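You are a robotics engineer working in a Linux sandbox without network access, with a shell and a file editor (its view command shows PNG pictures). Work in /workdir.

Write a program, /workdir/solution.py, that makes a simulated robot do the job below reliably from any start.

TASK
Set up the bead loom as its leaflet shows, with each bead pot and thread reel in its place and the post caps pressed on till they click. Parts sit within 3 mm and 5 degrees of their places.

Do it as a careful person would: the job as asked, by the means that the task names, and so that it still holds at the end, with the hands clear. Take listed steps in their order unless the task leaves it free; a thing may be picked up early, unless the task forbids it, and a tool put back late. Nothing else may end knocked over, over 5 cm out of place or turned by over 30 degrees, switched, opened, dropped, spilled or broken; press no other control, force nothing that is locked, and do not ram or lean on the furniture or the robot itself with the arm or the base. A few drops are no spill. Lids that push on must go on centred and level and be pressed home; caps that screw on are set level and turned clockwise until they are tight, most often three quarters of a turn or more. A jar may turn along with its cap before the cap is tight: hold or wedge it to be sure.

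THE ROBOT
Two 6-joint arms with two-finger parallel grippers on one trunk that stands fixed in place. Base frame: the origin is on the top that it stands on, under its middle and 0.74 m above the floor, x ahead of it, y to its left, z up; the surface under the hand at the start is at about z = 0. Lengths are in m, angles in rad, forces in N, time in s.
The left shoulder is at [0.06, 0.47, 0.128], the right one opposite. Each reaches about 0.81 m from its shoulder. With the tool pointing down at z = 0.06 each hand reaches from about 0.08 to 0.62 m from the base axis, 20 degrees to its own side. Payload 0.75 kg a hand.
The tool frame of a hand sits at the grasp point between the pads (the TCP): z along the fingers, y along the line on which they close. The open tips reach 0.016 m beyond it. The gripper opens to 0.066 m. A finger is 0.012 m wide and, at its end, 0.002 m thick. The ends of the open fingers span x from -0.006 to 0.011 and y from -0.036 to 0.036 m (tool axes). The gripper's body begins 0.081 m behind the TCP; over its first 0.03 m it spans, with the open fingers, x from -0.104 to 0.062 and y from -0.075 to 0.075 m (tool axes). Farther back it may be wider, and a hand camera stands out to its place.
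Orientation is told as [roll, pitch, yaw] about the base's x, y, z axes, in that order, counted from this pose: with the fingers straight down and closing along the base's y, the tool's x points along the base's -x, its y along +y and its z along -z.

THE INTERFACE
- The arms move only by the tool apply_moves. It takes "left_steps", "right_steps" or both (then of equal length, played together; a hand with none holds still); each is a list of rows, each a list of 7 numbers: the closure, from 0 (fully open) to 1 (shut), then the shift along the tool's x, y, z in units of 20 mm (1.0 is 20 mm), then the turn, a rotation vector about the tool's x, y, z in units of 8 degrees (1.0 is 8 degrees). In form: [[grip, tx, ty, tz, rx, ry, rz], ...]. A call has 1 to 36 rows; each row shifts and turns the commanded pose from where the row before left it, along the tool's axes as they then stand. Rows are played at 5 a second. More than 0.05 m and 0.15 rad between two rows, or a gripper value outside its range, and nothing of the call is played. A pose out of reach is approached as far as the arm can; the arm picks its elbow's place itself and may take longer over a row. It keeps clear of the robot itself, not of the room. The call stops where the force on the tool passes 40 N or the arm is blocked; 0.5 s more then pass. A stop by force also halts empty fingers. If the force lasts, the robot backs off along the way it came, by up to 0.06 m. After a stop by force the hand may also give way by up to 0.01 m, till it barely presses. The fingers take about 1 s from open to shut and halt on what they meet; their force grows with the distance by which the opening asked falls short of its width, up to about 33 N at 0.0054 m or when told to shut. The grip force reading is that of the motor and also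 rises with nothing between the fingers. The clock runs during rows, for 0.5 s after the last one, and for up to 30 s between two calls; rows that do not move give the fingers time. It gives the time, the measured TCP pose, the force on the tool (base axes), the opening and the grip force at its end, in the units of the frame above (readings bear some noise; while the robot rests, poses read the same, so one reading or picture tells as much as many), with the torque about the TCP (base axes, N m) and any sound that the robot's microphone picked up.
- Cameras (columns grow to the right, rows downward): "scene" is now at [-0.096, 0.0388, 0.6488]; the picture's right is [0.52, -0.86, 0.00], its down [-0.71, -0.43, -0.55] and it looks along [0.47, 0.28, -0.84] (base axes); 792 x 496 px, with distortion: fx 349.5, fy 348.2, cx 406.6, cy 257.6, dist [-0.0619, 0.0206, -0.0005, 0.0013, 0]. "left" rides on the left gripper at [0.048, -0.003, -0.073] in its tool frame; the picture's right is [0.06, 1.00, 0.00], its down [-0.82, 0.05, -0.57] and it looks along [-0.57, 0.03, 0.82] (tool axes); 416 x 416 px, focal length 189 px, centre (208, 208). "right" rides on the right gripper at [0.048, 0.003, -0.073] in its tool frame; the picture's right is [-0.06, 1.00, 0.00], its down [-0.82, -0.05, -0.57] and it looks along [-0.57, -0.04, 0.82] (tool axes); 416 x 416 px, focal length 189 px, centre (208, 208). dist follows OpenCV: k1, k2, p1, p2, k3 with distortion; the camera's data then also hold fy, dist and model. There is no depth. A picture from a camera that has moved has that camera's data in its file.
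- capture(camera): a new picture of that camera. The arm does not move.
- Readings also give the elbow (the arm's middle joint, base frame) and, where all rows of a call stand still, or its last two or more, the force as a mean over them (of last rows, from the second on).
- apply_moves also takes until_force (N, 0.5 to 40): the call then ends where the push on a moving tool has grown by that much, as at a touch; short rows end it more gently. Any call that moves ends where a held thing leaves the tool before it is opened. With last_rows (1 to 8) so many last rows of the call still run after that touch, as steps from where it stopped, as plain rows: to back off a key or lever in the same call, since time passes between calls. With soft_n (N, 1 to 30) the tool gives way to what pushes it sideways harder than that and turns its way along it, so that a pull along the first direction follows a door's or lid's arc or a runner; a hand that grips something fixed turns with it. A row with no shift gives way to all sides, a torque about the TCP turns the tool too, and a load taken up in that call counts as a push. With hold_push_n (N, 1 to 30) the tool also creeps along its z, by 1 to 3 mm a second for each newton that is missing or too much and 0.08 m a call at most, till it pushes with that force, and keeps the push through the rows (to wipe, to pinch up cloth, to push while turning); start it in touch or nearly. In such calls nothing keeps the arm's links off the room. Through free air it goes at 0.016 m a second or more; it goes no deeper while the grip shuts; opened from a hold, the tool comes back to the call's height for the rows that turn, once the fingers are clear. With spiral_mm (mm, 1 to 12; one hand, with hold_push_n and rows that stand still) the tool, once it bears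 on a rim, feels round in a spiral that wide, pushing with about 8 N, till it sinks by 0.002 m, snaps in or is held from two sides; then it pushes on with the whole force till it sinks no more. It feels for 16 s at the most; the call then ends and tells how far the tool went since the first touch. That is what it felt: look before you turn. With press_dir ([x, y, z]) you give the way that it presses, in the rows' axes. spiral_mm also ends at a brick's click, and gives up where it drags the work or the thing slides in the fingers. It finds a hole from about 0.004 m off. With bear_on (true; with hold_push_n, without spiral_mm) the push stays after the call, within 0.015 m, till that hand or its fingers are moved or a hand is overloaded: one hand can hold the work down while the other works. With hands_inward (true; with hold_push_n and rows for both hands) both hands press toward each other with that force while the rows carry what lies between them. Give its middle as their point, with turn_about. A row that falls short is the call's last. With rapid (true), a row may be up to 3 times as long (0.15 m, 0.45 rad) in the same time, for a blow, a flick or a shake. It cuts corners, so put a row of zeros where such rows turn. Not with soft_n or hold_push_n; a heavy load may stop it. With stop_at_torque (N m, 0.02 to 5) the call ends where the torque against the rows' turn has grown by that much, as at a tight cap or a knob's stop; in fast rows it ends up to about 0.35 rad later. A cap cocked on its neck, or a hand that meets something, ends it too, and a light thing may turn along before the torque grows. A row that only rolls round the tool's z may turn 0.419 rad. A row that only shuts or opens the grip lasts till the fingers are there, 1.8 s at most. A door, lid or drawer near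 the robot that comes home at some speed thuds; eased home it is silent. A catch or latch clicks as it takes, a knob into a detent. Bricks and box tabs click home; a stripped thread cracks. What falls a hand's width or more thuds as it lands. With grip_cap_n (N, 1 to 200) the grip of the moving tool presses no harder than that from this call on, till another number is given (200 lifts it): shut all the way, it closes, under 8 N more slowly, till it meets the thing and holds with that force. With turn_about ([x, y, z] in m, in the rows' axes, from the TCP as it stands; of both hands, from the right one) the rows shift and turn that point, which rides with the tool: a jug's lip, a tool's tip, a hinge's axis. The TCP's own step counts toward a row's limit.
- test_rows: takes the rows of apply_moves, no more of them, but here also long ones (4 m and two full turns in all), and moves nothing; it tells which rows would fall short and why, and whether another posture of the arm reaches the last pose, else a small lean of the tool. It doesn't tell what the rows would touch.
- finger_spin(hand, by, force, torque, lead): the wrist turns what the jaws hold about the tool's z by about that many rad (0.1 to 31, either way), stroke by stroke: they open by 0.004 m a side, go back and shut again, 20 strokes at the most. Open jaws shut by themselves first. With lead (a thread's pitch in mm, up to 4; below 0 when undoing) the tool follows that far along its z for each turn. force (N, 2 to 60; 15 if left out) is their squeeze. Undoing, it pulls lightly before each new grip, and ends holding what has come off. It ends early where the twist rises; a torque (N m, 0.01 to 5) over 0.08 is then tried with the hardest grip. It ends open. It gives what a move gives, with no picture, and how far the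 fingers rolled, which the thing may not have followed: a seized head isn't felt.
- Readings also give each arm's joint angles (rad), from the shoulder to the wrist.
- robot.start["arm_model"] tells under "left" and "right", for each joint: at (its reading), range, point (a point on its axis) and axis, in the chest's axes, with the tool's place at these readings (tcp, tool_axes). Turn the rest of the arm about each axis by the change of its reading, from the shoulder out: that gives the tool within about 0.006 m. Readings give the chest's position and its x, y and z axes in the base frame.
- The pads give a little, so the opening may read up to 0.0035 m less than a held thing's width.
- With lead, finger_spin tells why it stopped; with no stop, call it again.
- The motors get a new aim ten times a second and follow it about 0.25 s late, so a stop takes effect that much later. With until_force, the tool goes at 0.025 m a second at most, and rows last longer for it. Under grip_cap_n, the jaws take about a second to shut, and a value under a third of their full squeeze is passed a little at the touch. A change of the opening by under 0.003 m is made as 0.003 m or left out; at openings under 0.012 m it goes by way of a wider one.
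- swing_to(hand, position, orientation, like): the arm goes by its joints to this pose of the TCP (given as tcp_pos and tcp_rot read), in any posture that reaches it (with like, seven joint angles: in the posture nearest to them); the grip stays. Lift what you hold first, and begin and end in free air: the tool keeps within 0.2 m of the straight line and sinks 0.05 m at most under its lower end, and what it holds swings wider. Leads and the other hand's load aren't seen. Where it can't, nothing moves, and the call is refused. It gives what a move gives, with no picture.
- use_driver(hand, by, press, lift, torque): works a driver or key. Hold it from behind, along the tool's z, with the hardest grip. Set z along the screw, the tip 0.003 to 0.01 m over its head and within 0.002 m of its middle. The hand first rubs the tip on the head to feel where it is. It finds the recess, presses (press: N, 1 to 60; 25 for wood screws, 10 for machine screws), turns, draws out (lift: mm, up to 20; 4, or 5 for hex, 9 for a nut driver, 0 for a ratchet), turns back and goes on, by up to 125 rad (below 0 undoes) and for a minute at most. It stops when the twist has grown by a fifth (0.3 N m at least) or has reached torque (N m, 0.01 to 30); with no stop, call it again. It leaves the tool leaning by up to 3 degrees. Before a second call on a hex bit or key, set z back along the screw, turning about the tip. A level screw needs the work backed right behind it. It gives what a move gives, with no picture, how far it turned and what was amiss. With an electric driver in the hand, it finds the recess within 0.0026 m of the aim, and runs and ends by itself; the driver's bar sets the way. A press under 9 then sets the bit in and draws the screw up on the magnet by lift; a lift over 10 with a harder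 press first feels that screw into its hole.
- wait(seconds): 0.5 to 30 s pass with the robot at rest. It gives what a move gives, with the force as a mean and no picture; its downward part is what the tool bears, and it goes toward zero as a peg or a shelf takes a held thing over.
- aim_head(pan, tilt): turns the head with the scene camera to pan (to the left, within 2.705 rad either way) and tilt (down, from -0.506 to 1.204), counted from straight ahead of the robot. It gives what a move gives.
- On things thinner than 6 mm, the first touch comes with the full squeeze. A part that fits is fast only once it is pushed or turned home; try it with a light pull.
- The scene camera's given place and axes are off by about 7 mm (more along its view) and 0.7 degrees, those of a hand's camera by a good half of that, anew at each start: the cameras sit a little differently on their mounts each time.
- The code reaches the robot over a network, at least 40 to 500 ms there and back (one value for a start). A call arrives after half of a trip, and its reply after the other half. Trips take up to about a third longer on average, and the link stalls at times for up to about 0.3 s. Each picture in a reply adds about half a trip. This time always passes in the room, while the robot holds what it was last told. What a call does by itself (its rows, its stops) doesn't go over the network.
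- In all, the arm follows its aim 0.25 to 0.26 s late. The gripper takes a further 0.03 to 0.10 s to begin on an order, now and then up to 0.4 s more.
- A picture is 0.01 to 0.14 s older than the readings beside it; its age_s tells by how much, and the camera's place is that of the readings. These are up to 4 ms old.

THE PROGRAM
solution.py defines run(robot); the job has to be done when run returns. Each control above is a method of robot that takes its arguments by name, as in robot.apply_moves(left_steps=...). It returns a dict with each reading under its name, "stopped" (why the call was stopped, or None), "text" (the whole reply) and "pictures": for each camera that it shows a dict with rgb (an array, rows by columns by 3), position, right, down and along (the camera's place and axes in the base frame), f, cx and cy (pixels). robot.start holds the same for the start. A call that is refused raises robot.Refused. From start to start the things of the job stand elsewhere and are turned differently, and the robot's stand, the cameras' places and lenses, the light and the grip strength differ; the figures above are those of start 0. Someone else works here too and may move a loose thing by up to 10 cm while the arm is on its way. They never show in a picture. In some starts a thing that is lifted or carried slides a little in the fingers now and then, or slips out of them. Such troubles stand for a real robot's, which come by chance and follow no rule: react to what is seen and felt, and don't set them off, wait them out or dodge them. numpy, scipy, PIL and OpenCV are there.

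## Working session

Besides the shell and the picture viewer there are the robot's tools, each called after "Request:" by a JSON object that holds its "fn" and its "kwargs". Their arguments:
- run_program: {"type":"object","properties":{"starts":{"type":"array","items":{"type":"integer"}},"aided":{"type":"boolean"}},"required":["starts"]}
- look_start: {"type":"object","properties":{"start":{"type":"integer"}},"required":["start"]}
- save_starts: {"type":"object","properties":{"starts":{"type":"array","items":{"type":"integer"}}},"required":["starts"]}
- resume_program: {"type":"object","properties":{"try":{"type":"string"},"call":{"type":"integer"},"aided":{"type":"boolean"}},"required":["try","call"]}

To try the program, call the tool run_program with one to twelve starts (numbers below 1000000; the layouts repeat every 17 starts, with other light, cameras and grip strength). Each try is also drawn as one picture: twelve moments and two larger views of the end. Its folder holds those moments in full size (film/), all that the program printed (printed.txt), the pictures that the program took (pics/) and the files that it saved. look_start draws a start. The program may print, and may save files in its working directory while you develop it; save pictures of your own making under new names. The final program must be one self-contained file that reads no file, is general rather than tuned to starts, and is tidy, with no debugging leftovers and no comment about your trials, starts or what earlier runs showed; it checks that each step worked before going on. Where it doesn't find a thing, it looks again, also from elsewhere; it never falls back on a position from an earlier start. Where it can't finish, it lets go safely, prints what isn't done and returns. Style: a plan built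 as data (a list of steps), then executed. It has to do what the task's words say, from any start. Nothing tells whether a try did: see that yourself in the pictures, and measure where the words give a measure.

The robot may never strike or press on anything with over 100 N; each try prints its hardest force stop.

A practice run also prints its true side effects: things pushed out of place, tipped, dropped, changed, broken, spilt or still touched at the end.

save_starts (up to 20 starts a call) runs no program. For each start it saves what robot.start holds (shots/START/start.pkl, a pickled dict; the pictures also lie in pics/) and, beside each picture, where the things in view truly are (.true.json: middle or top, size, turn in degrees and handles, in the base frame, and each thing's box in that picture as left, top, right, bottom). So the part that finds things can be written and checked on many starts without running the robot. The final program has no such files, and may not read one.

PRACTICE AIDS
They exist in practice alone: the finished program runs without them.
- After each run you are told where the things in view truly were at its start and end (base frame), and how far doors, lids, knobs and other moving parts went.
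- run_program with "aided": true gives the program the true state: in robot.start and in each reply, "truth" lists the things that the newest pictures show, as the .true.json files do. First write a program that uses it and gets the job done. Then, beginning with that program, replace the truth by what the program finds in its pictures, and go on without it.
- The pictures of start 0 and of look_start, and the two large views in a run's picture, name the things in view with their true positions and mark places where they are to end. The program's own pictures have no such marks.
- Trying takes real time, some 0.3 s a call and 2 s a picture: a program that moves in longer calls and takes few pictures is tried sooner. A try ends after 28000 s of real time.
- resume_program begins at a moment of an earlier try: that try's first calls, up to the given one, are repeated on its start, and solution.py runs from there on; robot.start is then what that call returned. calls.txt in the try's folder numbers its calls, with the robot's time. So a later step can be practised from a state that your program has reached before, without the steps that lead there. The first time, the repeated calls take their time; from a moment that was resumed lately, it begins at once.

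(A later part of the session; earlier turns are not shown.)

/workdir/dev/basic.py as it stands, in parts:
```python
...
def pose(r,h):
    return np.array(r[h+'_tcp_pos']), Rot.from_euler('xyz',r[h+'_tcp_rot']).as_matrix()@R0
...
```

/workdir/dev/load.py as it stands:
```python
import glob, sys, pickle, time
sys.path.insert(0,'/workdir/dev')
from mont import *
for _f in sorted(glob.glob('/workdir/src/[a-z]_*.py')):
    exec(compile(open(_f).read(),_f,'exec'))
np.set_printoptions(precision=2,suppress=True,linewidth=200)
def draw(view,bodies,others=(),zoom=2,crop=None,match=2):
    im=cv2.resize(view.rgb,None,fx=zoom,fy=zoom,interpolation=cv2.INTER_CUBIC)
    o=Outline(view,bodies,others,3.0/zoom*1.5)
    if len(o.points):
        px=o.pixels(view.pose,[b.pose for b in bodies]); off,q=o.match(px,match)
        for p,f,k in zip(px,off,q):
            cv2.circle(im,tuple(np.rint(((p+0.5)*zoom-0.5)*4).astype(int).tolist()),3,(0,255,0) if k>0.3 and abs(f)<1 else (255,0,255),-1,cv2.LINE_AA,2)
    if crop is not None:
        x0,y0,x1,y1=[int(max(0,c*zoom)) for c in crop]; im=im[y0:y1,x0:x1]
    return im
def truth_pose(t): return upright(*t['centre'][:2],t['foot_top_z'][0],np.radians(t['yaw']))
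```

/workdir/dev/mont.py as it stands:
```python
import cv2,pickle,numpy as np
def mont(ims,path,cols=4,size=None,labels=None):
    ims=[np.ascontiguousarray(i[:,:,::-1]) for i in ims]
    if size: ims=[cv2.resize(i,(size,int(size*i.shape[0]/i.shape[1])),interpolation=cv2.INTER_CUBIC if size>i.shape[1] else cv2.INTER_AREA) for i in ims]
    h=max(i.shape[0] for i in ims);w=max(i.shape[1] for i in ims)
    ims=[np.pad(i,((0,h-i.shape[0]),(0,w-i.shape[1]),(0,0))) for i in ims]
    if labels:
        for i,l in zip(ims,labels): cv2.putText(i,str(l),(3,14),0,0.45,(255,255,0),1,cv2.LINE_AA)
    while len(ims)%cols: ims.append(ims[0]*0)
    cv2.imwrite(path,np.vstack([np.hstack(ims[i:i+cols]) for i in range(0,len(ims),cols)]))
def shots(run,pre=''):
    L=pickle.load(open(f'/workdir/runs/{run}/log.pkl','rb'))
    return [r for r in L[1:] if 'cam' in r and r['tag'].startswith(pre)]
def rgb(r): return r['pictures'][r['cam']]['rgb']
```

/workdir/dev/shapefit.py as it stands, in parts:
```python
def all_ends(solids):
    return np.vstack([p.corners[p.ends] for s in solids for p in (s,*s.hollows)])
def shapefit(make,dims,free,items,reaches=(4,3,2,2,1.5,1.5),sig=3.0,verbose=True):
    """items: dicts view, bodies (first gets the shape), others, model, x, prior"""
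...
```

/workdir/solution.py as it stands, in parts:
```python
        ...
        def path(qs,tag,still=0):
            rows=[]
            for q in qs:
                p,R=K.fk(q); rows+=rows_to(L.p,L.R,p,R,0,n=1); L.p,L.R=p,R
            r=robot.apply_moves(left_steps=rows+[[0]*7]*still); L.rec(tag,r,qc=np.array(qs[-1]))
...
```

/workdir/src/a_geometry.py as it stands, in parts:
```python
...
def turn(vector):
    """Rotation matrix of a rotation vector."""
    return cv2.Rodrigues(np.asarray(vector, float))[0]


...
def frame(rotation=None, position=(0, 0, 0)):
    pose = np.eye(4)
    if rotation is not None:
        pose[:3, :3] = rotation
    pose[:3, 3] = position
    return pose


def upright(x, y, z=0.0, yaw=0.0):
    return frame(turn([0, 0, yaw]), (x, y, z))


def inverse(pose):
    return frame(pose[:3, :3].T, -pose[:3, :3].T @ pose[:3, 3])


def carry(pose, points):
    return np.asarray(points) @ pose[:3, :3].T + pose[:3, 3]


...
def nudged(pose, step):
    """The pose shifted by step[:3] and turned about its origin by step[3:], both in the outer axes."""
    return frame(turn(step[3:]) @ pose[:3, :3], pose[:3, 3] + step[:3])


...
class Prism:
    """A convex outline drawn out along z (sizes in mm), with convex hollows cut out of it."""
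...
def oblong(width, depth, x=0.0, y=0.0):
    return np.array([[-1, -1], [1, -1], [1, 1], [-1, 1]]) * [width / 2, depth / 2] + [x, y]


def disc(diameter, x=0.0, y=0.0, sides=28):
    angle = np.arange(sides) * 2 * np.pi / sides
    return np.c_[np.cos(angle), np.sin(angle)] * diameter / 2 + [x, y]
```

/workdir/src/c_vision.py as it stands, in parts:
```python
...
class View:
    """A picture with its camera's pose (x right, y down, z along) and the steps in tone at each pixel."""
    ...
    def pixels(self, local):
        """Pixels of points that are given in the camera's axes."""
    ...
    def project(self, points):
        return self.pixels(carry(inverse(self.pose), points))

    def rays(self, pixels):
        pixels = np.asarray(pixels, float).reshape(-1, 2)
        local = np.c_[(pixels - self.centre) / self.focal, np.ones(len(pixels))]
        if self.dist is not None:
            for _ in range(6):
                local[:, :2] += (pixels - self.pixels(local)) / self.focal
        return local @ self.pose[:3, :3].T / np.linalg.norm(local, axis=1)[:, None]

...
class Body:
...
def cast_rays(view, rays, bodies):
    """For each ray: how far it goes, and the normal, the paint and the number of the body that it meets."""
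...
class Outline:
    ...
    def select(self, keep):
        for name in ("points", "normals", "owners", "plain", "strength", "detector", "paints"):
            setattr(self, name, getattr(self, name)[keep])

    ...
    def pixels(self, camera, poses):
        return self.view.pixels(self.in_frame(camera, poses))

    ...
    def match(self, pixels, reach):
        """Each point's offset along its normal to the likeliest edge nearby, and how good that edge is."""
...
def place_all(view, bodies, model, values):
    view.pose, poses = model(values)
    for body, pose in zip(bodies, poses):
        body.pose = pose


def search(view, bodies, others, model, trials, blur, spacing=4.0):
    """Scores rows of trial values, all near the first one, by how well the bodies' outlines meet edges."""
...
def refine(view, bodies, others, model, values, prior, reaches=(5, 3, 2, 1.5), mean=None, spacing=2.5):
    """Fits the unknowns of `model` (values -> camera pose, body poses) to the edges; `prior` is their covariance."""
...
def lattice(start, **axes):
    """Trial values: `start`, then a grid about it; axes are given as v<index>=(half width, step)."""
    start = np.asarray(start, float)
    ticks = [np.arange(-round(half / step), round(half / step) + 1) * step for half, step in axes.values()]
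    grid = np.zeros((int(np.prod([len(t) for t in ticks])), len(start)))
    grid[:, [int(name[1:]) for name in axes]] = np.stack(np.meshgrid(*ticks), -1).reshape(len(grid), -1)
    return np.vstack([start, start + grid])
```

View /workdir/tmp/a.png

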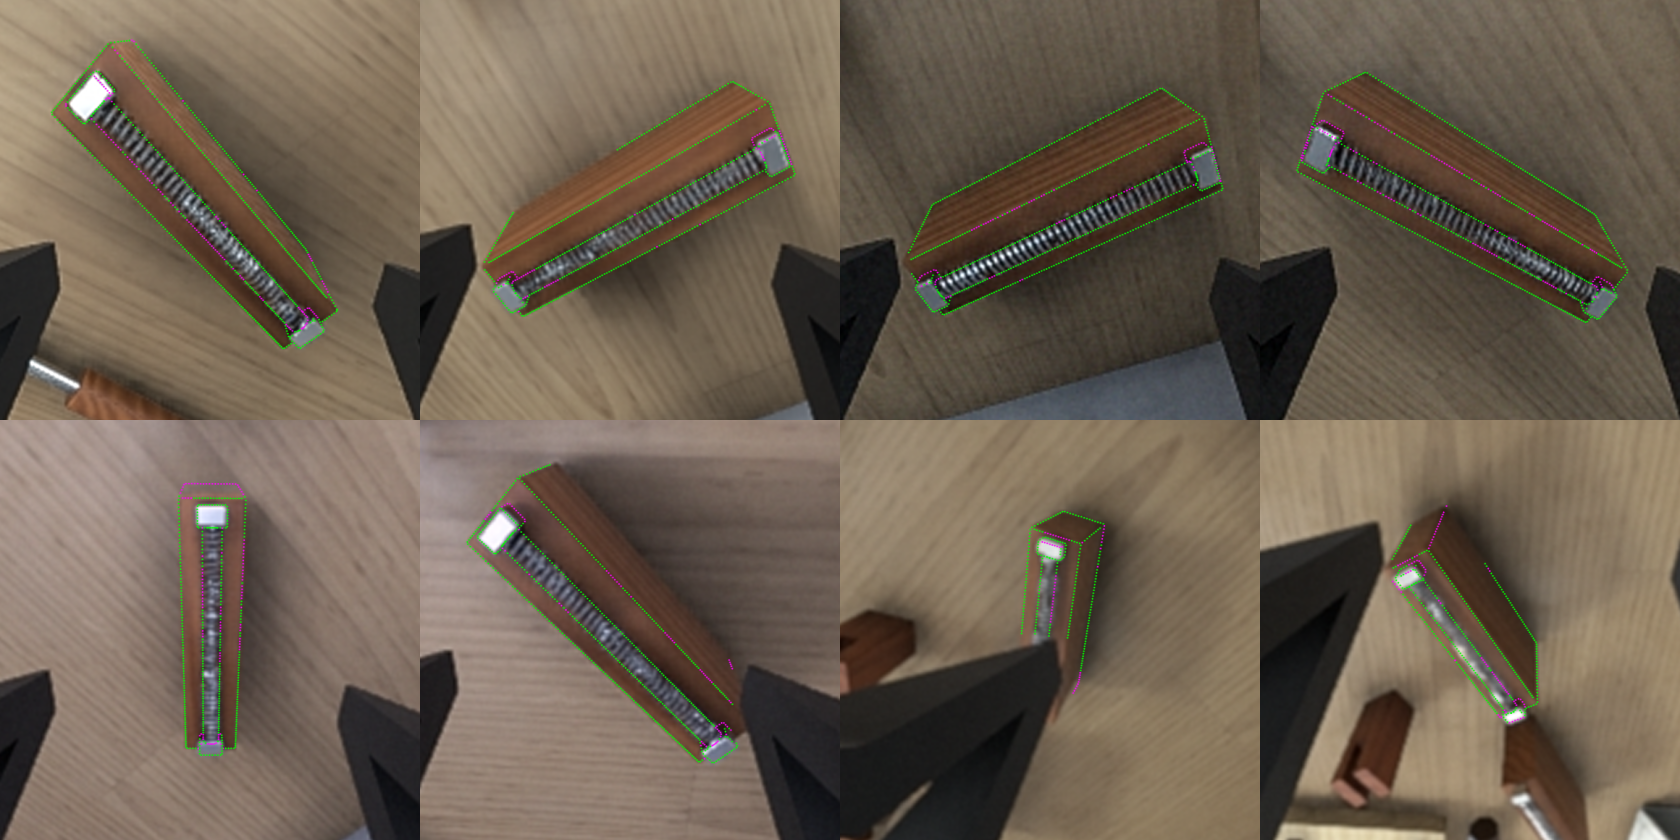

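```bash
cd /workdir; cat > dev/t6.py <<'E'
exec(open('/workdir/dev/load.py').read()); exec(open('/workdir/dev/shapefit.py').read())
import basic
from scipy.optimize import least_squares
def finger_solids(d,w=66):
    out=[]
    for a in BOTH:
        def section(x0,x1,y0,y1): return oblong(x1-x0,y1-y0,(x0+x1)/2,a*((y0+y1)/2+w/2))
        out.append(Prism(section(d['b0'],d['b1'],d['gap'],d['out']),-41,d['tip'],'finger',top_outline=section(d['t0'],d['t1'],d['in'],d['in']+d['thick'])))
    return out
D=dict(b0=-22,b1=19,gap=5.2,out=28,tip=15,t0=0,t1=10,thick=2); D['in']=0
def item(pic,rd,h):
    v=View(pic); p,R=basic.pose(rd,h); M=inverse(frame(R,p))@v.told_pose; T=frame(R,p+[0,0,1]); v.hidden[270:]=1
    return dict(view=v,bodies=[Body(None,T)],model=lambda x:(T@nudged(M,x),[T]),x=np.zeros(6),prior=[0.0025]*3+[0.005]*3,M=M,w=rd[h+'_width']*1000,h=h)
G=[]
for s in range(17):
    st=pickle.load(open(f'/workdir/shots/{s}/start.pkl','rb'))
    for h in('left','right'): G.append([item(st['pictures'][h],st,h)])
for run in ('008_start4','008_start10','008_start13'):
    S=shots(run,'finger')
    for k in(0,4): G.append([item(r['pictures'][r['cam']],r,r['cam']) for r in S[k:k+3]])
for h in('left','right'):
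    Ms=np.array([g[0]['M'] for g in G if g[0]['h']==h]); print(h,Ms[:,:3,3].mean(0)*1000,Ms[:,:3,3].std(0)*1000,Rotation.from_matrix(Ms[:,:3,:3]).mean().as_rotvec().round(5).tolist(),Rotation.from_matrix(Ms[:,:3,:3]).as_rotvec().std(0)*1000, [round(float(g[0]['view'].focal[0])) for g in G if g[0]['h']==h])
class Out2(Outline):
    def _keep_visible(s,scene):
        super()._keep_visible(scene); s.select(~s.plain); s.detector=s.detector*0+np.c_[np.sign(s.detector[:,0])/0.9,np.zeros((len(s.points),2))]
Outline=Out2
free=['b0','gap','out','tip','t0','t1','in','thick']
X=[np.zeros(6) for g in G]; pr=np.array([0.0025]*3+[0.005]*3)
for n,g in enumerate(G):
    it=g[0]; it['bodies'][0].solids=finger_solids(D,it['w']); tr=lattice(np.zeros(6),v0=(0.007,0.001),v1=(0.007,0.001),v2=(0.007,0.001)); X[n]=tr[search(it['view'],it['bodies'],[],it['model'],tr,1.0).argmax()]
d0=np.array([D[k] for k in free],float); sg=np.array([5,3,6,0.7,3,3,0.7,0.5])
for reach in(5,4,3,2,2,1.5,1.5):
    H=np.diag(1/sg**2); gg=-(np.array([D[k] for k in free])-d0)/sg**2; keep=[];sup=[]
    for n,g in enumerate(G):
        A=np.diag(1/pr**2); gx=-A@X[n]; B=np.zeros((6,len(free))); x=X[n]
        for it in g:
            it['bodies'][0].solids=so=finger_solids(D,it['w']); E=all_ends(so); model=it['model']; place_all(it['view'],it['bodies'],model,x)
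            o=Outline(it['view'],it['bodies'],[],2.5); o.select(o.points[:,2]>-0.025); px=o.pixels(*model(x)); off,q=o.match(px,reach); sup.append(np.mean((q>0.3)&(abs(off)<0.7)))
            Jx=np.stack([((o.pixels(*model(x+s))-px)*o.normals).sum(1)/1e-5 for s in np.eye(6)*1e-5],1)
            a=E[:,0];b=E[:,1]-E[:,0]; t=np.clip(((o.points[:,None]-a)*b).sum(2)/(b*b).sum(1),0,1)
            k=np.linalg.norm(a+t[...,None]*b-o.points[:,None],axis=2).argmin(1); t=t[np.arange(len(k)),k][:,None]; P0=o.points.copy(); Jd=[]
            for kk in free:
                dE=(all_ends(finger_solids({**D,kk:D[kk]+0.01},it['w']))-E); o.points=P0+dE[k,0]*(1-t)+dE[k,1]*t; Jd.append(((o.pixels(*model(x))-px)*o.normals).sum(1)/0.01)
            Jd=np.array(Jd).T; w=2*q/(1+(off/(reach/2))**2)**2
            A+=Jx.T*w@Jx; B+=Jx.T*w@Jd; gx+=Jx.T*w@off; H+=Jd.T*w@Jd; gg+=Jd.T*w@off
        H-=B.T@np.linalg.solve(A,B); gg-=B.T@np.linalg.solve(A,gx); keep.append((A,B,gx))
    st=np.linalg.solve(H,gg)
    for k,s in zip(free,st): D[k]+=s
    for n,(A,B,gx) in enumerate(keep): X[n]=X[n]+np.linalg.solve(A,gx-B@st)
    print(np.mean(sup).round(2),np.min(sup).round(2),{k:round(float(D[k]),2) for k in free})
print(np.sqrt(np.diag(np.linalg.inv(H)))); X=np.array(X)*1000; print(X.mean(0),X.std(0)); print(np.sqrt(np.diag(np.linalg.inv(keep[0][0])))*1000)
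for s,k in((4,34),(10,36),(13,38)): print(X[2*s],X[k],X[2*s+1],X[k+1])
E
time python3 dev/t6.py
```

```text
left [ 47.68  -2.94 -72.62] [0.25 0.28 0.21] [-0.48956, -0.46149, 1.46004] [0.78 1.22 1.  ] [189, 189, 189, 189, 189, 189, 189, 189, 189, 189, 189, 189, 189, 189, 189, 189, 189, 189, 189, 189]
right [ 47.75   2.86 -74.05] [0.37 0.32 0.24] [-0.46902, -0.49768, 1.57475] [1.08 1.37 0.98] [189, 189, 189, 189, 189, 189, 189, 189, 189, 189, 189, 189, 189, 189, 189, 189, 189, 189, 189, 189]
0.46 0.28 {'b0': -22.28, 'gap': 5.57, 'out': 27.15, 'tip': 15.64, 't0': -2.05, 't1': 7.78, 'in': 0.07, 'thick': 1.75}
0.96 0.82 {'b0': -22.45, 'gap': 5.68, 'out': 27.07, 'tip': 15.66, 't0': -2.11, 't1': 7.7, 'in': 0.09, 'thick': 1.69}
0.97 0.82 {'b0': -22.48, 'gap': 5.71, 'out': 27.11, 'tip': 15.66, 't0': -2.1, 't1': 7.7, 'in': 0.09, 'thick': 1.73}
0.97 0.84 {'b0': -22.42, 'gap': 5.7, 'out': 27.17, 'tip': 15.67, 't0': -2.08, 't1': 7.71, 'in': 0.09, 'thick': 1.75}
0.97 0.84 {'b0': -22.42, 'gap': 5.7, 'out': 27.23, 'tip': 15.67, 't0': -2.06, 't1': 7.74, 'in': 0.09, 'thick': 1.73}
0.97 0.85 {'b0': -22.4, 'gap': 5.7, 'out': 27.27, 'tip': 15.68, 't0': -2.05, 't1': 7.74, 'in': 0.09, 'thick': 1.74}
0.97 0.85 {'b0': -22.41, 'gap': 5.7, 'out': 27.3, 'tip': 15.68, 't0': -2.04, 't1': 7.75, 'in': 0.09, 'thick': 1.74}
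[0.25 0.08 0.34 0.35 0.14 0.14 0.03 0.11]
[-1.13  0.23 -0.46  0.2  -0.17  0.75] [3.9  1.96 4.42 4.2  4.15 4.66]
[0.17 0.4  0.2  3.01 2.3  2.26]
[-3.93 -2.5   0.31  0.3   6.97 -4.49] [-3.64 -3.26  0.1  -7.89  7.89 -8.59] [-7.43  1.11  1.95  1.85 -1.94 -0.79] [-7.23  1.1   2.23  2.74 -3.68  0.39]
[ 0.72  0.66 -4.14  3.38 -5.71 -4.4 ] [ 0.58  0.46 -4.15  2.18 -6.53 -5.05] [-3.31  0.93  2.92  5.75  3.58  0.58] [-3.7   0.66  2.57  5.99  4.71  0.4 ]
[-0.26  2.24  0.75 -2.84  0.15 -5.73] [-0.03  2.2   0.64 -2.91 -0.21 -4.46] [-5.44 -1.67  7.62  5.78 -3.59  2.8 ] [-5.5  -1.15  7.62  6.79 -2.61  4.47]
real	0m4.543s
user	0m4.109s
sys	0m0.614s
```

```bash
cd /workdir
cat > /tmp/v.py <<'E'
import sys; sys.path.insert(0,'/workdir/dev')
from load import *
ims=[pickle.load(open(f'/workdir/shots/{s}/start.pkl','rb'))['pictures']['scene']['rgb'] for s in (1,2,3,5,6,7,8,12,13,14,15,16)]
mont(ims,'/workdir/tmp/a.png',3,640)
E
python3 /tmp/v.py
```

```text
(no output)
```

View /workdir/tmp/a.png

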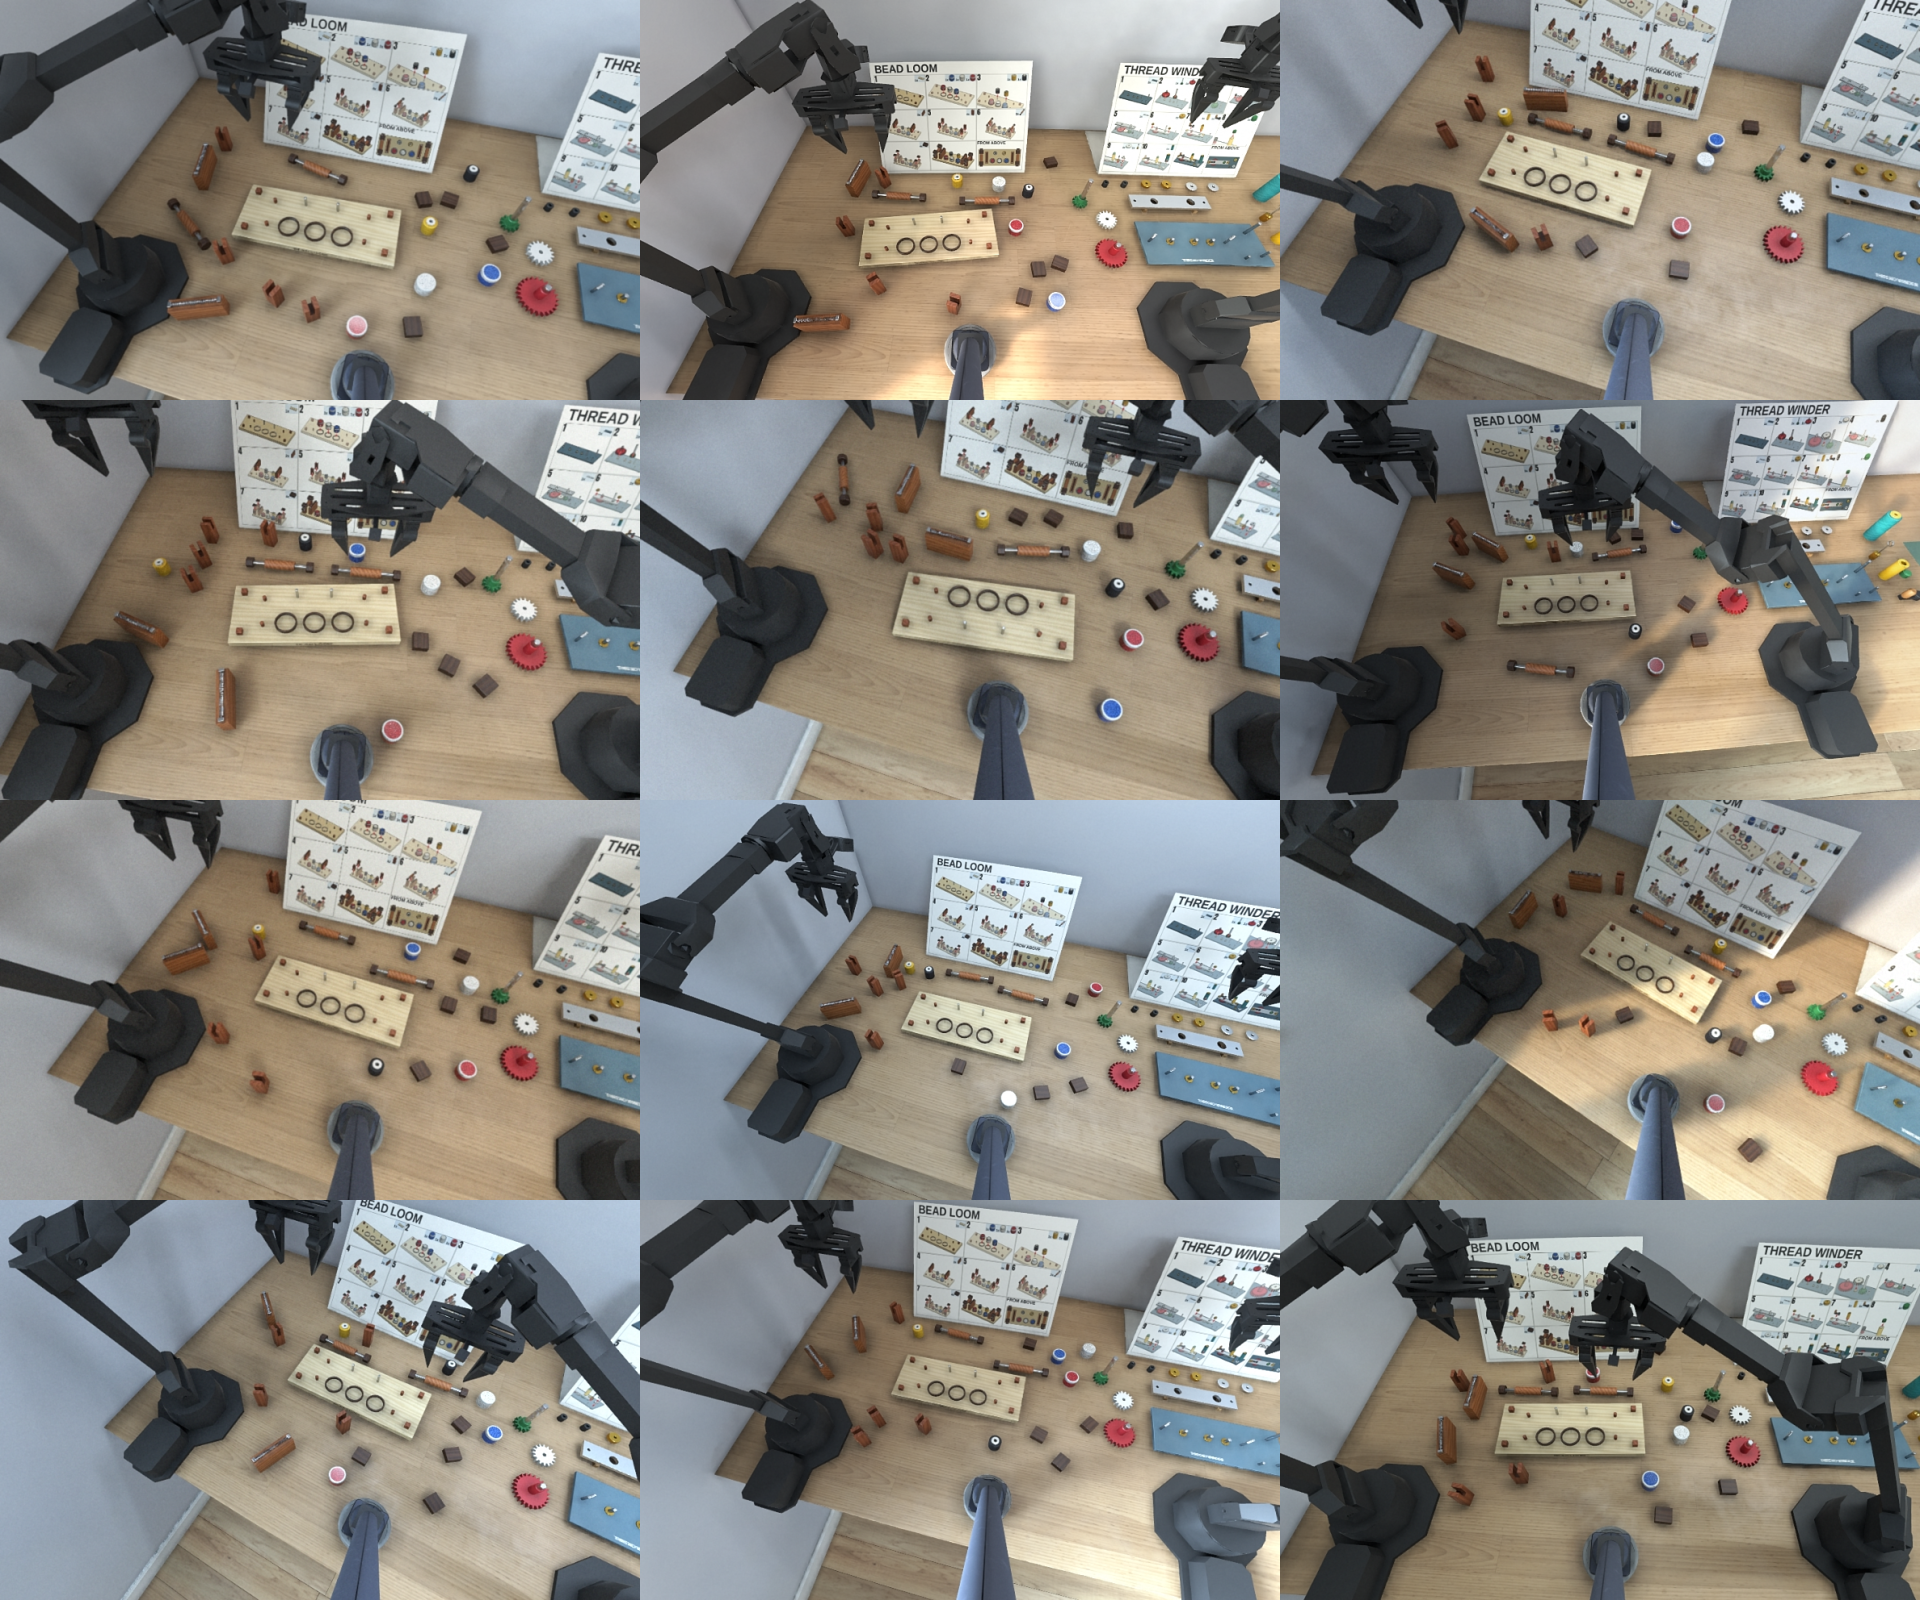

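```bash
cd /workdir; cp src/b_shapes.py dev/old_shapes.py; cat > src/b_shapes.py <<'E'


# ---------------------------------------------------------------- the kit

PAINTS = {
    "table": (160, 128, 98), "pine": (208, 186, 142), "cherry": (118, 62, 42), "mahogany": (128, 72, 44),
    "walnut": (66, 50, 45), "barrel": (160, 92, 58), "steel": (135, 132, 128), "spring": (90, 85, 82),
    "pin": (140, 126, 100), "lid": (205, 205, 205), "red": (165, 48, 52), "white": (185, 185, 185),
    "blue": (50, 75, 165), "yellow": (175, 135, 28), "black": (34, 34, 36), "finger": (30, 30, 30),
}
BOTH = (-1, 1)
ALONG_Y = frame(turn([-np.pi / 2, 0, 0]))
BOARD_TOP = 20


@dataclass(eq=False)
class Kind:
    """A kind of part. Its origin is its middle, its z is up when it stands as in the leaflet; sizes are in mm."""
    name: str
    size: tuple
    solids: list
    round: bool = False


def post():
    slot = Prism(oblong(9.2, 21.8), 5.3, 32)
    return Kind("post", (26, 22, 64), [Prism(oblong(26, 21.8), -32, 32, "cherry", hollows=[slot])])


def comb():
    solids = [Prism(oblong(21.7, 96), -30, 22, "mahogany"), Prism(disc(6.4, 0, -27, 10), -40.5, 40.5, "spring", ALONG_Y)]
    for side in BOTH:
        end = oblong(9.4, 5.6, 0, side * 43.3)
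        solids += [Prism(end, 22, 29.5, "mahogany"), Prism(end, 29.5, 30, "steel")]
    return Kind("comb", (22, 96, 60), solids)


def roller():
    solids = [Prism(disc(20, sides=20), -33.2, 33.2, "barrel", ALONG_Y)]
    for side in BOTH:
        solids.append(Prism(disc(6.8, sides=12), *sorted((side * 33.2, side * 60.2)), "steel", ALONG_Y))
        solids.append(Prism(disc(23.6, sides=12), *sorted((side * 60.2, side * 75)), "walnut", ALONG_Y))
    return Kind("roller", (23, 150, 23), solids)


def pot(paint):
    solids = [Prism(disc(34.5), -14, 7, paint), Prism(disc(36), 7, 14, "lid"), Prism(disc(29), 14, 14.1, paint)]
    return Kind(paint + " pot", (36, 36, 28), solids, True)


def reel(paint):
    core = Prism(disc(18.4, sides=20), -19, 19, "lid", hollows=[Prism(disc(6.9, sides=12), -19, 19)])
    return Kind(paint + " reel", (29, 29, 38), [Prism(disc(29), -15, 15, paint), core], True)


def cap():
    return Kind("cap", (34, 30, 16), [Prism(oblong(34, 30), -8, 8, "walnut")])


def loom():
    """The loom's base: x along the board, the rings on its -y side, the origin in the middle of its foot."""
    top = BOARD_TOP
    solids = [Prism(oblong(333.7, 134), 0, top, "pine")]
    for a, b in itertools.product(BOTH, BOTH):
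        solids.append(Prism(oblong(11, 11, a * 145, b * 46), top, top + 12.2, "cherry"))
        solids.append(Prism(disc(7.3, a * 102, b * 30, 14), top, top + 11.7, "cherry"))
    solids += [Prism(disc(5.3, a * 35, 36, 12), top, top + 26.7, "pin") for a in BOTH]
    for x in (-56, 0, 56):
        solids.append(Prism(disc(44.7, x, -26), top, top + 6, "walnut", hollows=[Prism(disc(37.7, x, -26), top, top + 6)]))
    return solids


def fingers(opening):
    """The two fingers' front halves in the tool frame."""
    def section(side, x0, x1, y0, y1):
        return oblong(x1 - x0, y1 - y0, (x0 + x1) / 2, side * (y0 + y1 + opening / MM) / 2)
    return [Prism(section(side, -22.4, 19, 5.7, 27.3), -41, 15.7, "finger", top_outline=section(side, -2.05, 7.75, 0.1, 1.8))
            for side in BOTH]


KINDS = {kind.name: kind for kind in (post(), comb(), roller(), cap(), pot("red"), pot("white"), pot("blue"),
                                      reel("black"), reel("yellow"))}
LOOM = loom()
E
cat >> dev/load.py <<'E'
def truth_kind(n):
    for k in('cap','post','comb','roller'):
        if k in n: return KINDS[k]
    return KINDS.get(n.split()[0]+' '+n.split()[-1])
def truth_body(t):
    k=truth_kind(t['name'])
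    return Body(k.solids,upright(*t['centre'],np.radians(t['yaw']))) if k else Body(LOOM,truth_pose(t))
def start_of(s): return pickle.load(open(f'/workdir/shots/{s}/start.pkl','rb'))
def truth_of(s):
    import json
    d=json.load(open(glob.glob(f'/workdir/shots/{s}/pics/*scene*.true.json')[0]))
    return d if isinstance(d,list) else [v for v in d.values() if isinstance(v,list)][0]
E
cat > dev/t7.py <<'E'
exec(open('/workdir/dev/load.py').read())
stats={}; out={}
for s in range(17):
    st=start_of(s); T=truth_of(s); v=View(st['pictures']['scene']); C=v.told_pose
    B=[truth_body(t) for t in T]; P=[b.pose for b in B]
    model=lambda x:(C@nudged(np.eye(4),x),P)
    tr=lattice(np.zeros(6),v3=(0.045,0.003),v4=(0.045,0.003),v5=(0.03,0.01),v2=(0.02,0.01)); x=tr[search(v,B,[],model,tr,1.2,6).argmax()]
    f=refine(v,B,[],model,x,[0.007]*3+[0.012]*3,(3,2,1.5)); out[s]=v.pose
    print(s,(f.values*1000).round(0),f.support.round(1))
    yy,xx=np.mgrid[:v.size[1],:v.size[0]]; px=np.c_[xx.ravel(),yy.ravel()]
    reach,n,paint,owner=cast_rays(v,v.rays(px),B); paint=paint.reshape(yy.shape); owner=owner.reshape(yy.shape)
    tone=np.log(cv2.GaussianBlur(v.rgb.astype(np.float32),(0,0),0.6)+12)@TO_TONES.T
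    for k,b in enumerate(B):
        if f.support[k]<0.4: continue
        m=(owner==k).astype(np.uint8); ring=(cv2.dilate(m,np.ones((25,25),np.uint8))>0)&(cv2.dilate((owner>=0).astype(np.uint8),np.ones((9,9),np.uint8))==0)
        bg=np.median(tone[ring],0); stats.setdefault('bg',[]).append(bg[None]); stats.setdefault('table',[]).append(tone[ring][::20]-bg)
        for p in np.unique(paint[m>0]):
            mm=cv2.erode(((paint==p)&(m>0)).astype(np.uint8),np.ones((2,2),np.uint8),anchor=(0,0))&cv2.erode(((paint==p)&(m>0)).astype(np.uint8),np.ones((2,2),np.uint8),anchor=(1,1))
            if mm.any(): stats.setdefault(PAINT_NAMES[p]+(' '+T[k]['name'].split()[-1] if PAINT_NAMES[p] in('walnut','lid','cherry') else ''),[]).append(tone[mm>0]-bg)
pickle.dump(out,open('/workdir/tmp/scene_poses.pkl','wb'))
for k,d in stats.items():
    a=np.vstack(d); m=np.array([np.median(x,0) for x in d]); nm=k.split()[0]
    print('%-14s'%k,np.median(a,0),'sd',a.std(0),'obj min',m.min(0),'max',m.max(0),'model',PAINT_TONES[PAINT_NAMES.index(nm)]-PAINT_TONES[0] if nm!='bg' else PAINT_TONES[0])
E
time python3 dev/t7.py
```

```text
0 [-3. -3. -4. -1.  4. -1.] [0.9 0.9 1.  1.  0.9 1.  0.8 1.  0.8 0.9 1.  0.6 0.9 0.7 1.  1. ]
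1 [-6. -0. -8.  4. -7.  5.] [0.8 0.9 0.9 0.9 0.9 1.  0.9 1.  0.8 0.5 1.  0.8 0.8 0.7 1.  1. ]
2 [ 7. -2.  1. -3.  5. 18.] [0.9 0.9 1.  0.9 0.9 0.9 0.8 0.9 0.8 0.9 1.  0.7 0.9 0.8 0.9 1. ]
3 [  8.  -5.  11. -16.  -2.   9.] [0.8 0.9 1.  1.  0.9 0.9 0.8 0.9 0.8 0.8 0.7 0.6 0.9 0.8 1.  0.9]
4 [ 4. -1.  5.  6.  7.  1.] [0.9 1.  0.9 1.  1.  1.  1.  1.  0.9 0.9 1.  0.9 0.9 0.7 1.  1. ]
5 [ 0. -7.  9. -2. -5. -0.] [0.9 1.  0.9 1.  0.9 1.  0.9 1.  0.9 0.8 1.  0.8 0.8 0.8 0.9 1. ]
6 [-3.  6.  8.  1.  3.  3.] [0.9 0.9 0.9 0.9 0.8 1.  0.9 0.9 0.8 0.9 0.9 0.7 0.9 0.8 1.  0.9]
7 [-2. -5. 13. -4.  8. 17.] [0.9 0.9 1.  0.9 0.9 1.  0.9 1.  0.8 0.7 0.7 0.6 0.9 0.8 0.8 0.7]
8 [ 4. -1.  7.  3. -6. -4.] [0.8 1.  0.9 0.9 0.9 1.  0.8 1.  0.9 0.8 0.9 0.9 0.8 0.7 1.  0.9]
9 [ -0. -11.  10.  -6.  -6.   4.] [0.9 0.9 0.9 0.9 0.9 0.9 0.8 0.9 0.7 0.9 0.8 0.8 0.9 0.7 1.  0.9]
10 [  1.  -5.  14. -11.  -3.  13.] [0.9 1.  1.  1.  1.  1.  0.8 1.  0.7 0.9 0.8 0.6 0.9 0.7 1.  1. ]
11 [-4. -2. -1. 10.  2.  0.] [0.9 1.  1.  0.9 0.9 0.9 0.9 1.  0.8 0.9 1.  0.8 0.8 0.8 1.  1. ]
12 [ 0. -0. -6. -6. -0.  4.] [0.9 1.  0.9 1.  1.  1.  0.8 1.  0.8 0.9 0.6 0.7 0.9 0.8 1.  1. ]
13 [ 2. -1. 23.  3. -6.  7.] [0.9 0.8 0.9 1.  0.9 1.  0.8 1.  0.8 0.7 0.9 0.8 0.9 0.7 0.9 1. ]
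14 [ 6.  2. -4. -2.  5.  2.] [0.9 0.9 0.9 0.9 0.9 1.  0.8 1.  0.9 0.6 0.9 0.7 0.8 0.7 0.9 1. ]
15 [  1.   4.  -5. -10.   1.  11.] [0.9 0.9 0.9 0.9 1.  0.9 0.9 1.  0.9 0.9 1.  0.8 0.9 0.7 1.  1. ]
16 [ 5. -7.  2. -4.  0.  0.] [0.9 0.9 1.  0.9 1.  1.  0.9 1.  0.9 0.7 0.8 0.7 0.9 0.8 0.5 0.9]
bg             [4.91 0.12 0.19] sd [0.17 0.03 0.04] obj min [ 4.3  -0.02  0.02] max [5.24 0.19 0.25] model [4.96 0.21 0.24]
table          [-0. -0.  0.] sd [0.14 0.03 0.04] obj min [-0.1  -0.06 -0.06] max [0.04 0.02 0.04] model [0. 0. 0.]
pine           [ 0.35 -0.07 -0.02] sd [0.15 0.01 0.02] obj min [ 0.29 -0.08 -0.04] max [ 0.4  -0.07 -0.01] model [ 0.31 -0.1   0.01]
cherry base    [-0.38  0.24  0.05] sd [0.22 0.05 0.05] obj min [-0.5   0.22  0.03] max [-0.29  0.26  0.11] model [-0.55  0.36  0.07]
walnut base    [-0.62 -0.   -0.01] sd [0.15 0.03 0.04] obj min [-0.75 -0.02 -0.04] max [-0.44  0.03  0.02] model [-0.78  0.02 -0.16]
pin            [ 0.04 -0.08 -0.02] sd [0.15 0.02 0.05] obj min [-0.08 -0.1  -0.07] max [ 0.12 -0.07  0.01] model [-0.04 -0.11 -0.03]
cherry post    [-0.54  0.31  0.11] sd [0.25 0.05 0.05] obj min [-0.9   0.25  0.03] max [-0.26  0.35  0.16] model [-0.55  0.36  0.07]
walnut roller  [-0.67  0.05 -0.09] sd [0.24 0.05 0.06] obj min [-0.87 -0.02 -0.15] max [-0.42  0.12 -0.04] model [-0.78  0.02 -0.16]
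barrel         [-0.19  0.22  0.11] sd [0.17 0.03 0.04] obj min [-0.3   0.19  0.06] max [-0.05  0.25  0.15] model [-0.24  0.3   0.15]
steel          [ 0.15 -0.13 -0.19] sd [0.22 0.02 0.02] obj min [-0.31 -0.17 -0.22] max [ 0.46 -0.09 -0.15] model [ 0.02 -0.19 -0.21]
mahogany       [-0.4   0.26  0.18] sd [0.18 0.04 0.06] obj min [-0.81  0.2   0.07] max [-0.1   0.3   0.23] model [-0.45  0.3   0.16]
spring         [-0.   -0.08 -0.18] sd [0.22 0.05 0.04] obj min [-0.47 -0.12 -0.23] max [ 0.25  0.   -0.12] model [-0.37 -0.16 -0.21]
lid pot        [ 0.33 -0.14 -0.2 ] sd [0.17 0.05 0.04] obj min [ 0.09 -0.2  -0.29] max [ 0.48 -0.04 -0.1 ] model [ 0.42 -0.21 -0.24]
red            [-0.24  0.48 -0.23] sd [0.34 0.18 0.07] obj min [-0.95  0.17 -0.3 ] max [ 0.24  0.69 -0.14] model [-0.52  0.88 -0.31]
white          [ 0.41 -0.13 -0.19] sd [0.25 0.03 0.04] obj min [ 0.34 -0.16 -0.21] max [ 0.5  -0.04 -0.08] model [ 0.33 -0.21 -0.24]
blue           [-0.27 -0.4  -0.62] sd [0.3  0.14 0.14] obj min [-0.63 -0.55 -0.71] max [ 0.25 -0.23 -0.35] model [-0.45 -0.54 -0.95]
lid reel       [ 0.43 -0.13 -0.18] sd [0.12 0.02 0.05] obj min [ 0.28 -0.16 -0.23] max [ 0.58 -0.09 -0.09] model [ 0.42 -0.21 -0.24]
black          [-1.08 -0.12 -0.21] sd [0.22 0.04 0.05] obj min [-1.39 -0.15 -0.25] max [-0.85 -0.07 -0.17] model [-1.12 -0.21 -0.28]
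yellow         [-0.2   0.06  0.77] sd [0.22 0.03 0.14] obj min [-0.54  0.03  0.7 ] max [-0.05  0.11  0.82] model [-0.15  0.03  1.06]
walnut cap     [-0.58  0.04 -0.09] sd [0.23 0.05 0.06] obj min [-0.79 -0.01 -0.12] max [-0.36  0.16  0.02] model [-0.78  0.02 -0.16]
real	0m32.539s
user	0m35.338s
sys	0m0.421s
```

```bash
cd /workdir; cat > /tmp/v.py <<'E'
exec(open('/workdir/dev/load.py').read())
from scipy.optimize import least_squares
poses=pickle.load(open('/workdir/tmp/scene_poses.pkl','rb'))
k=792/640
obs={2:[(868,61),(1032,61),(1027,172),(880,173)],12:[(934,855),(1082,876),(1062,981),(927,953)],7:[(1465,408),(1641,407),(1638,529),(1492,535)],'12b':[(1177,893),None,None,(1131,999)],'2b':[(1119,63),None,(1242,178),(1099,174)],'7b':[(1735,404),(1890,401),(1858,518),(1718,520)]}
off={2:(640,0),12:(640,800),7:(1280,400)}
for key,P in obs.items():
    s=int(str(key).rstrip('b')); v=View(start_of(s)['pictures']['scene'],poses[s])
    def f(x):
        T=upright(x[0],x[1],0,x[2]); w,h,l=x[3:]
        C=carry(T,[[h*np.sin(l),w/2,h*np.cos(l)],[h*np.sin(l),-w/2,h*np.cos(l)],[0,-w/2,0],[0,w/2,0]])
        return np.concatenate([v.project(c)-(np.array(p)-off[s])*k for c,p in zip(C,P) if p]+[[(x[3]-0.3)*1,x[2]*1]])
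    o=least_squares(f,[0.5,0,0,0.3,0.2,0.3]); print(key,(o.x*1000).round(0),np.abs(o.fun).max().round(1))
ims=[]
for s in (0,2,3,8,13,16):
    v=View(start_of(s)['pictures']['scene'],poses[s]); X,Y=np.mgrid[0.75:-0.15:-0.002,0.7:-0.55:-0.002]
    px=v.project(np.stack([X,Y,0*X],-1)).astype(np.float32); im=cv2.remap(v.rgb,px,None,cv2.INTER_LINEAR)
    for x in np.arange(0,0.7,0.1): cv2.line(im,(0,int((0.75-x)/0.002)),(625,int((0.75-x)/0.002)),(0,255,255),1)
    for y in np.arange(-0.5,0.7,0.1): cv2.line(im,(int((0.7-y)/0.002),0),(int((0.7-y)/0.002),450),(0,255,255) if abs(y)>0.01 else (255,0,0),1)
    ims.append(im)
mont(ims,'/workdir/tmp/a.png',3)
E
python3 /tmp/v.py
```

```text
2 [493.  67.  36. 441. 307. 627.] 1.1
12 [510. 121.  42. 447. 305. 679.] 3.5
7 [500.  89. -40. 431. 310. 557.] 2.4
12b [ 499. -472.   -0.  300.  304.  533.] 0.0
2b [ 501. -593.   -0.  442.  304.  578.] 0.1
7b [ 511. -604.  -32.  440.  306.  718.] 3.1
```

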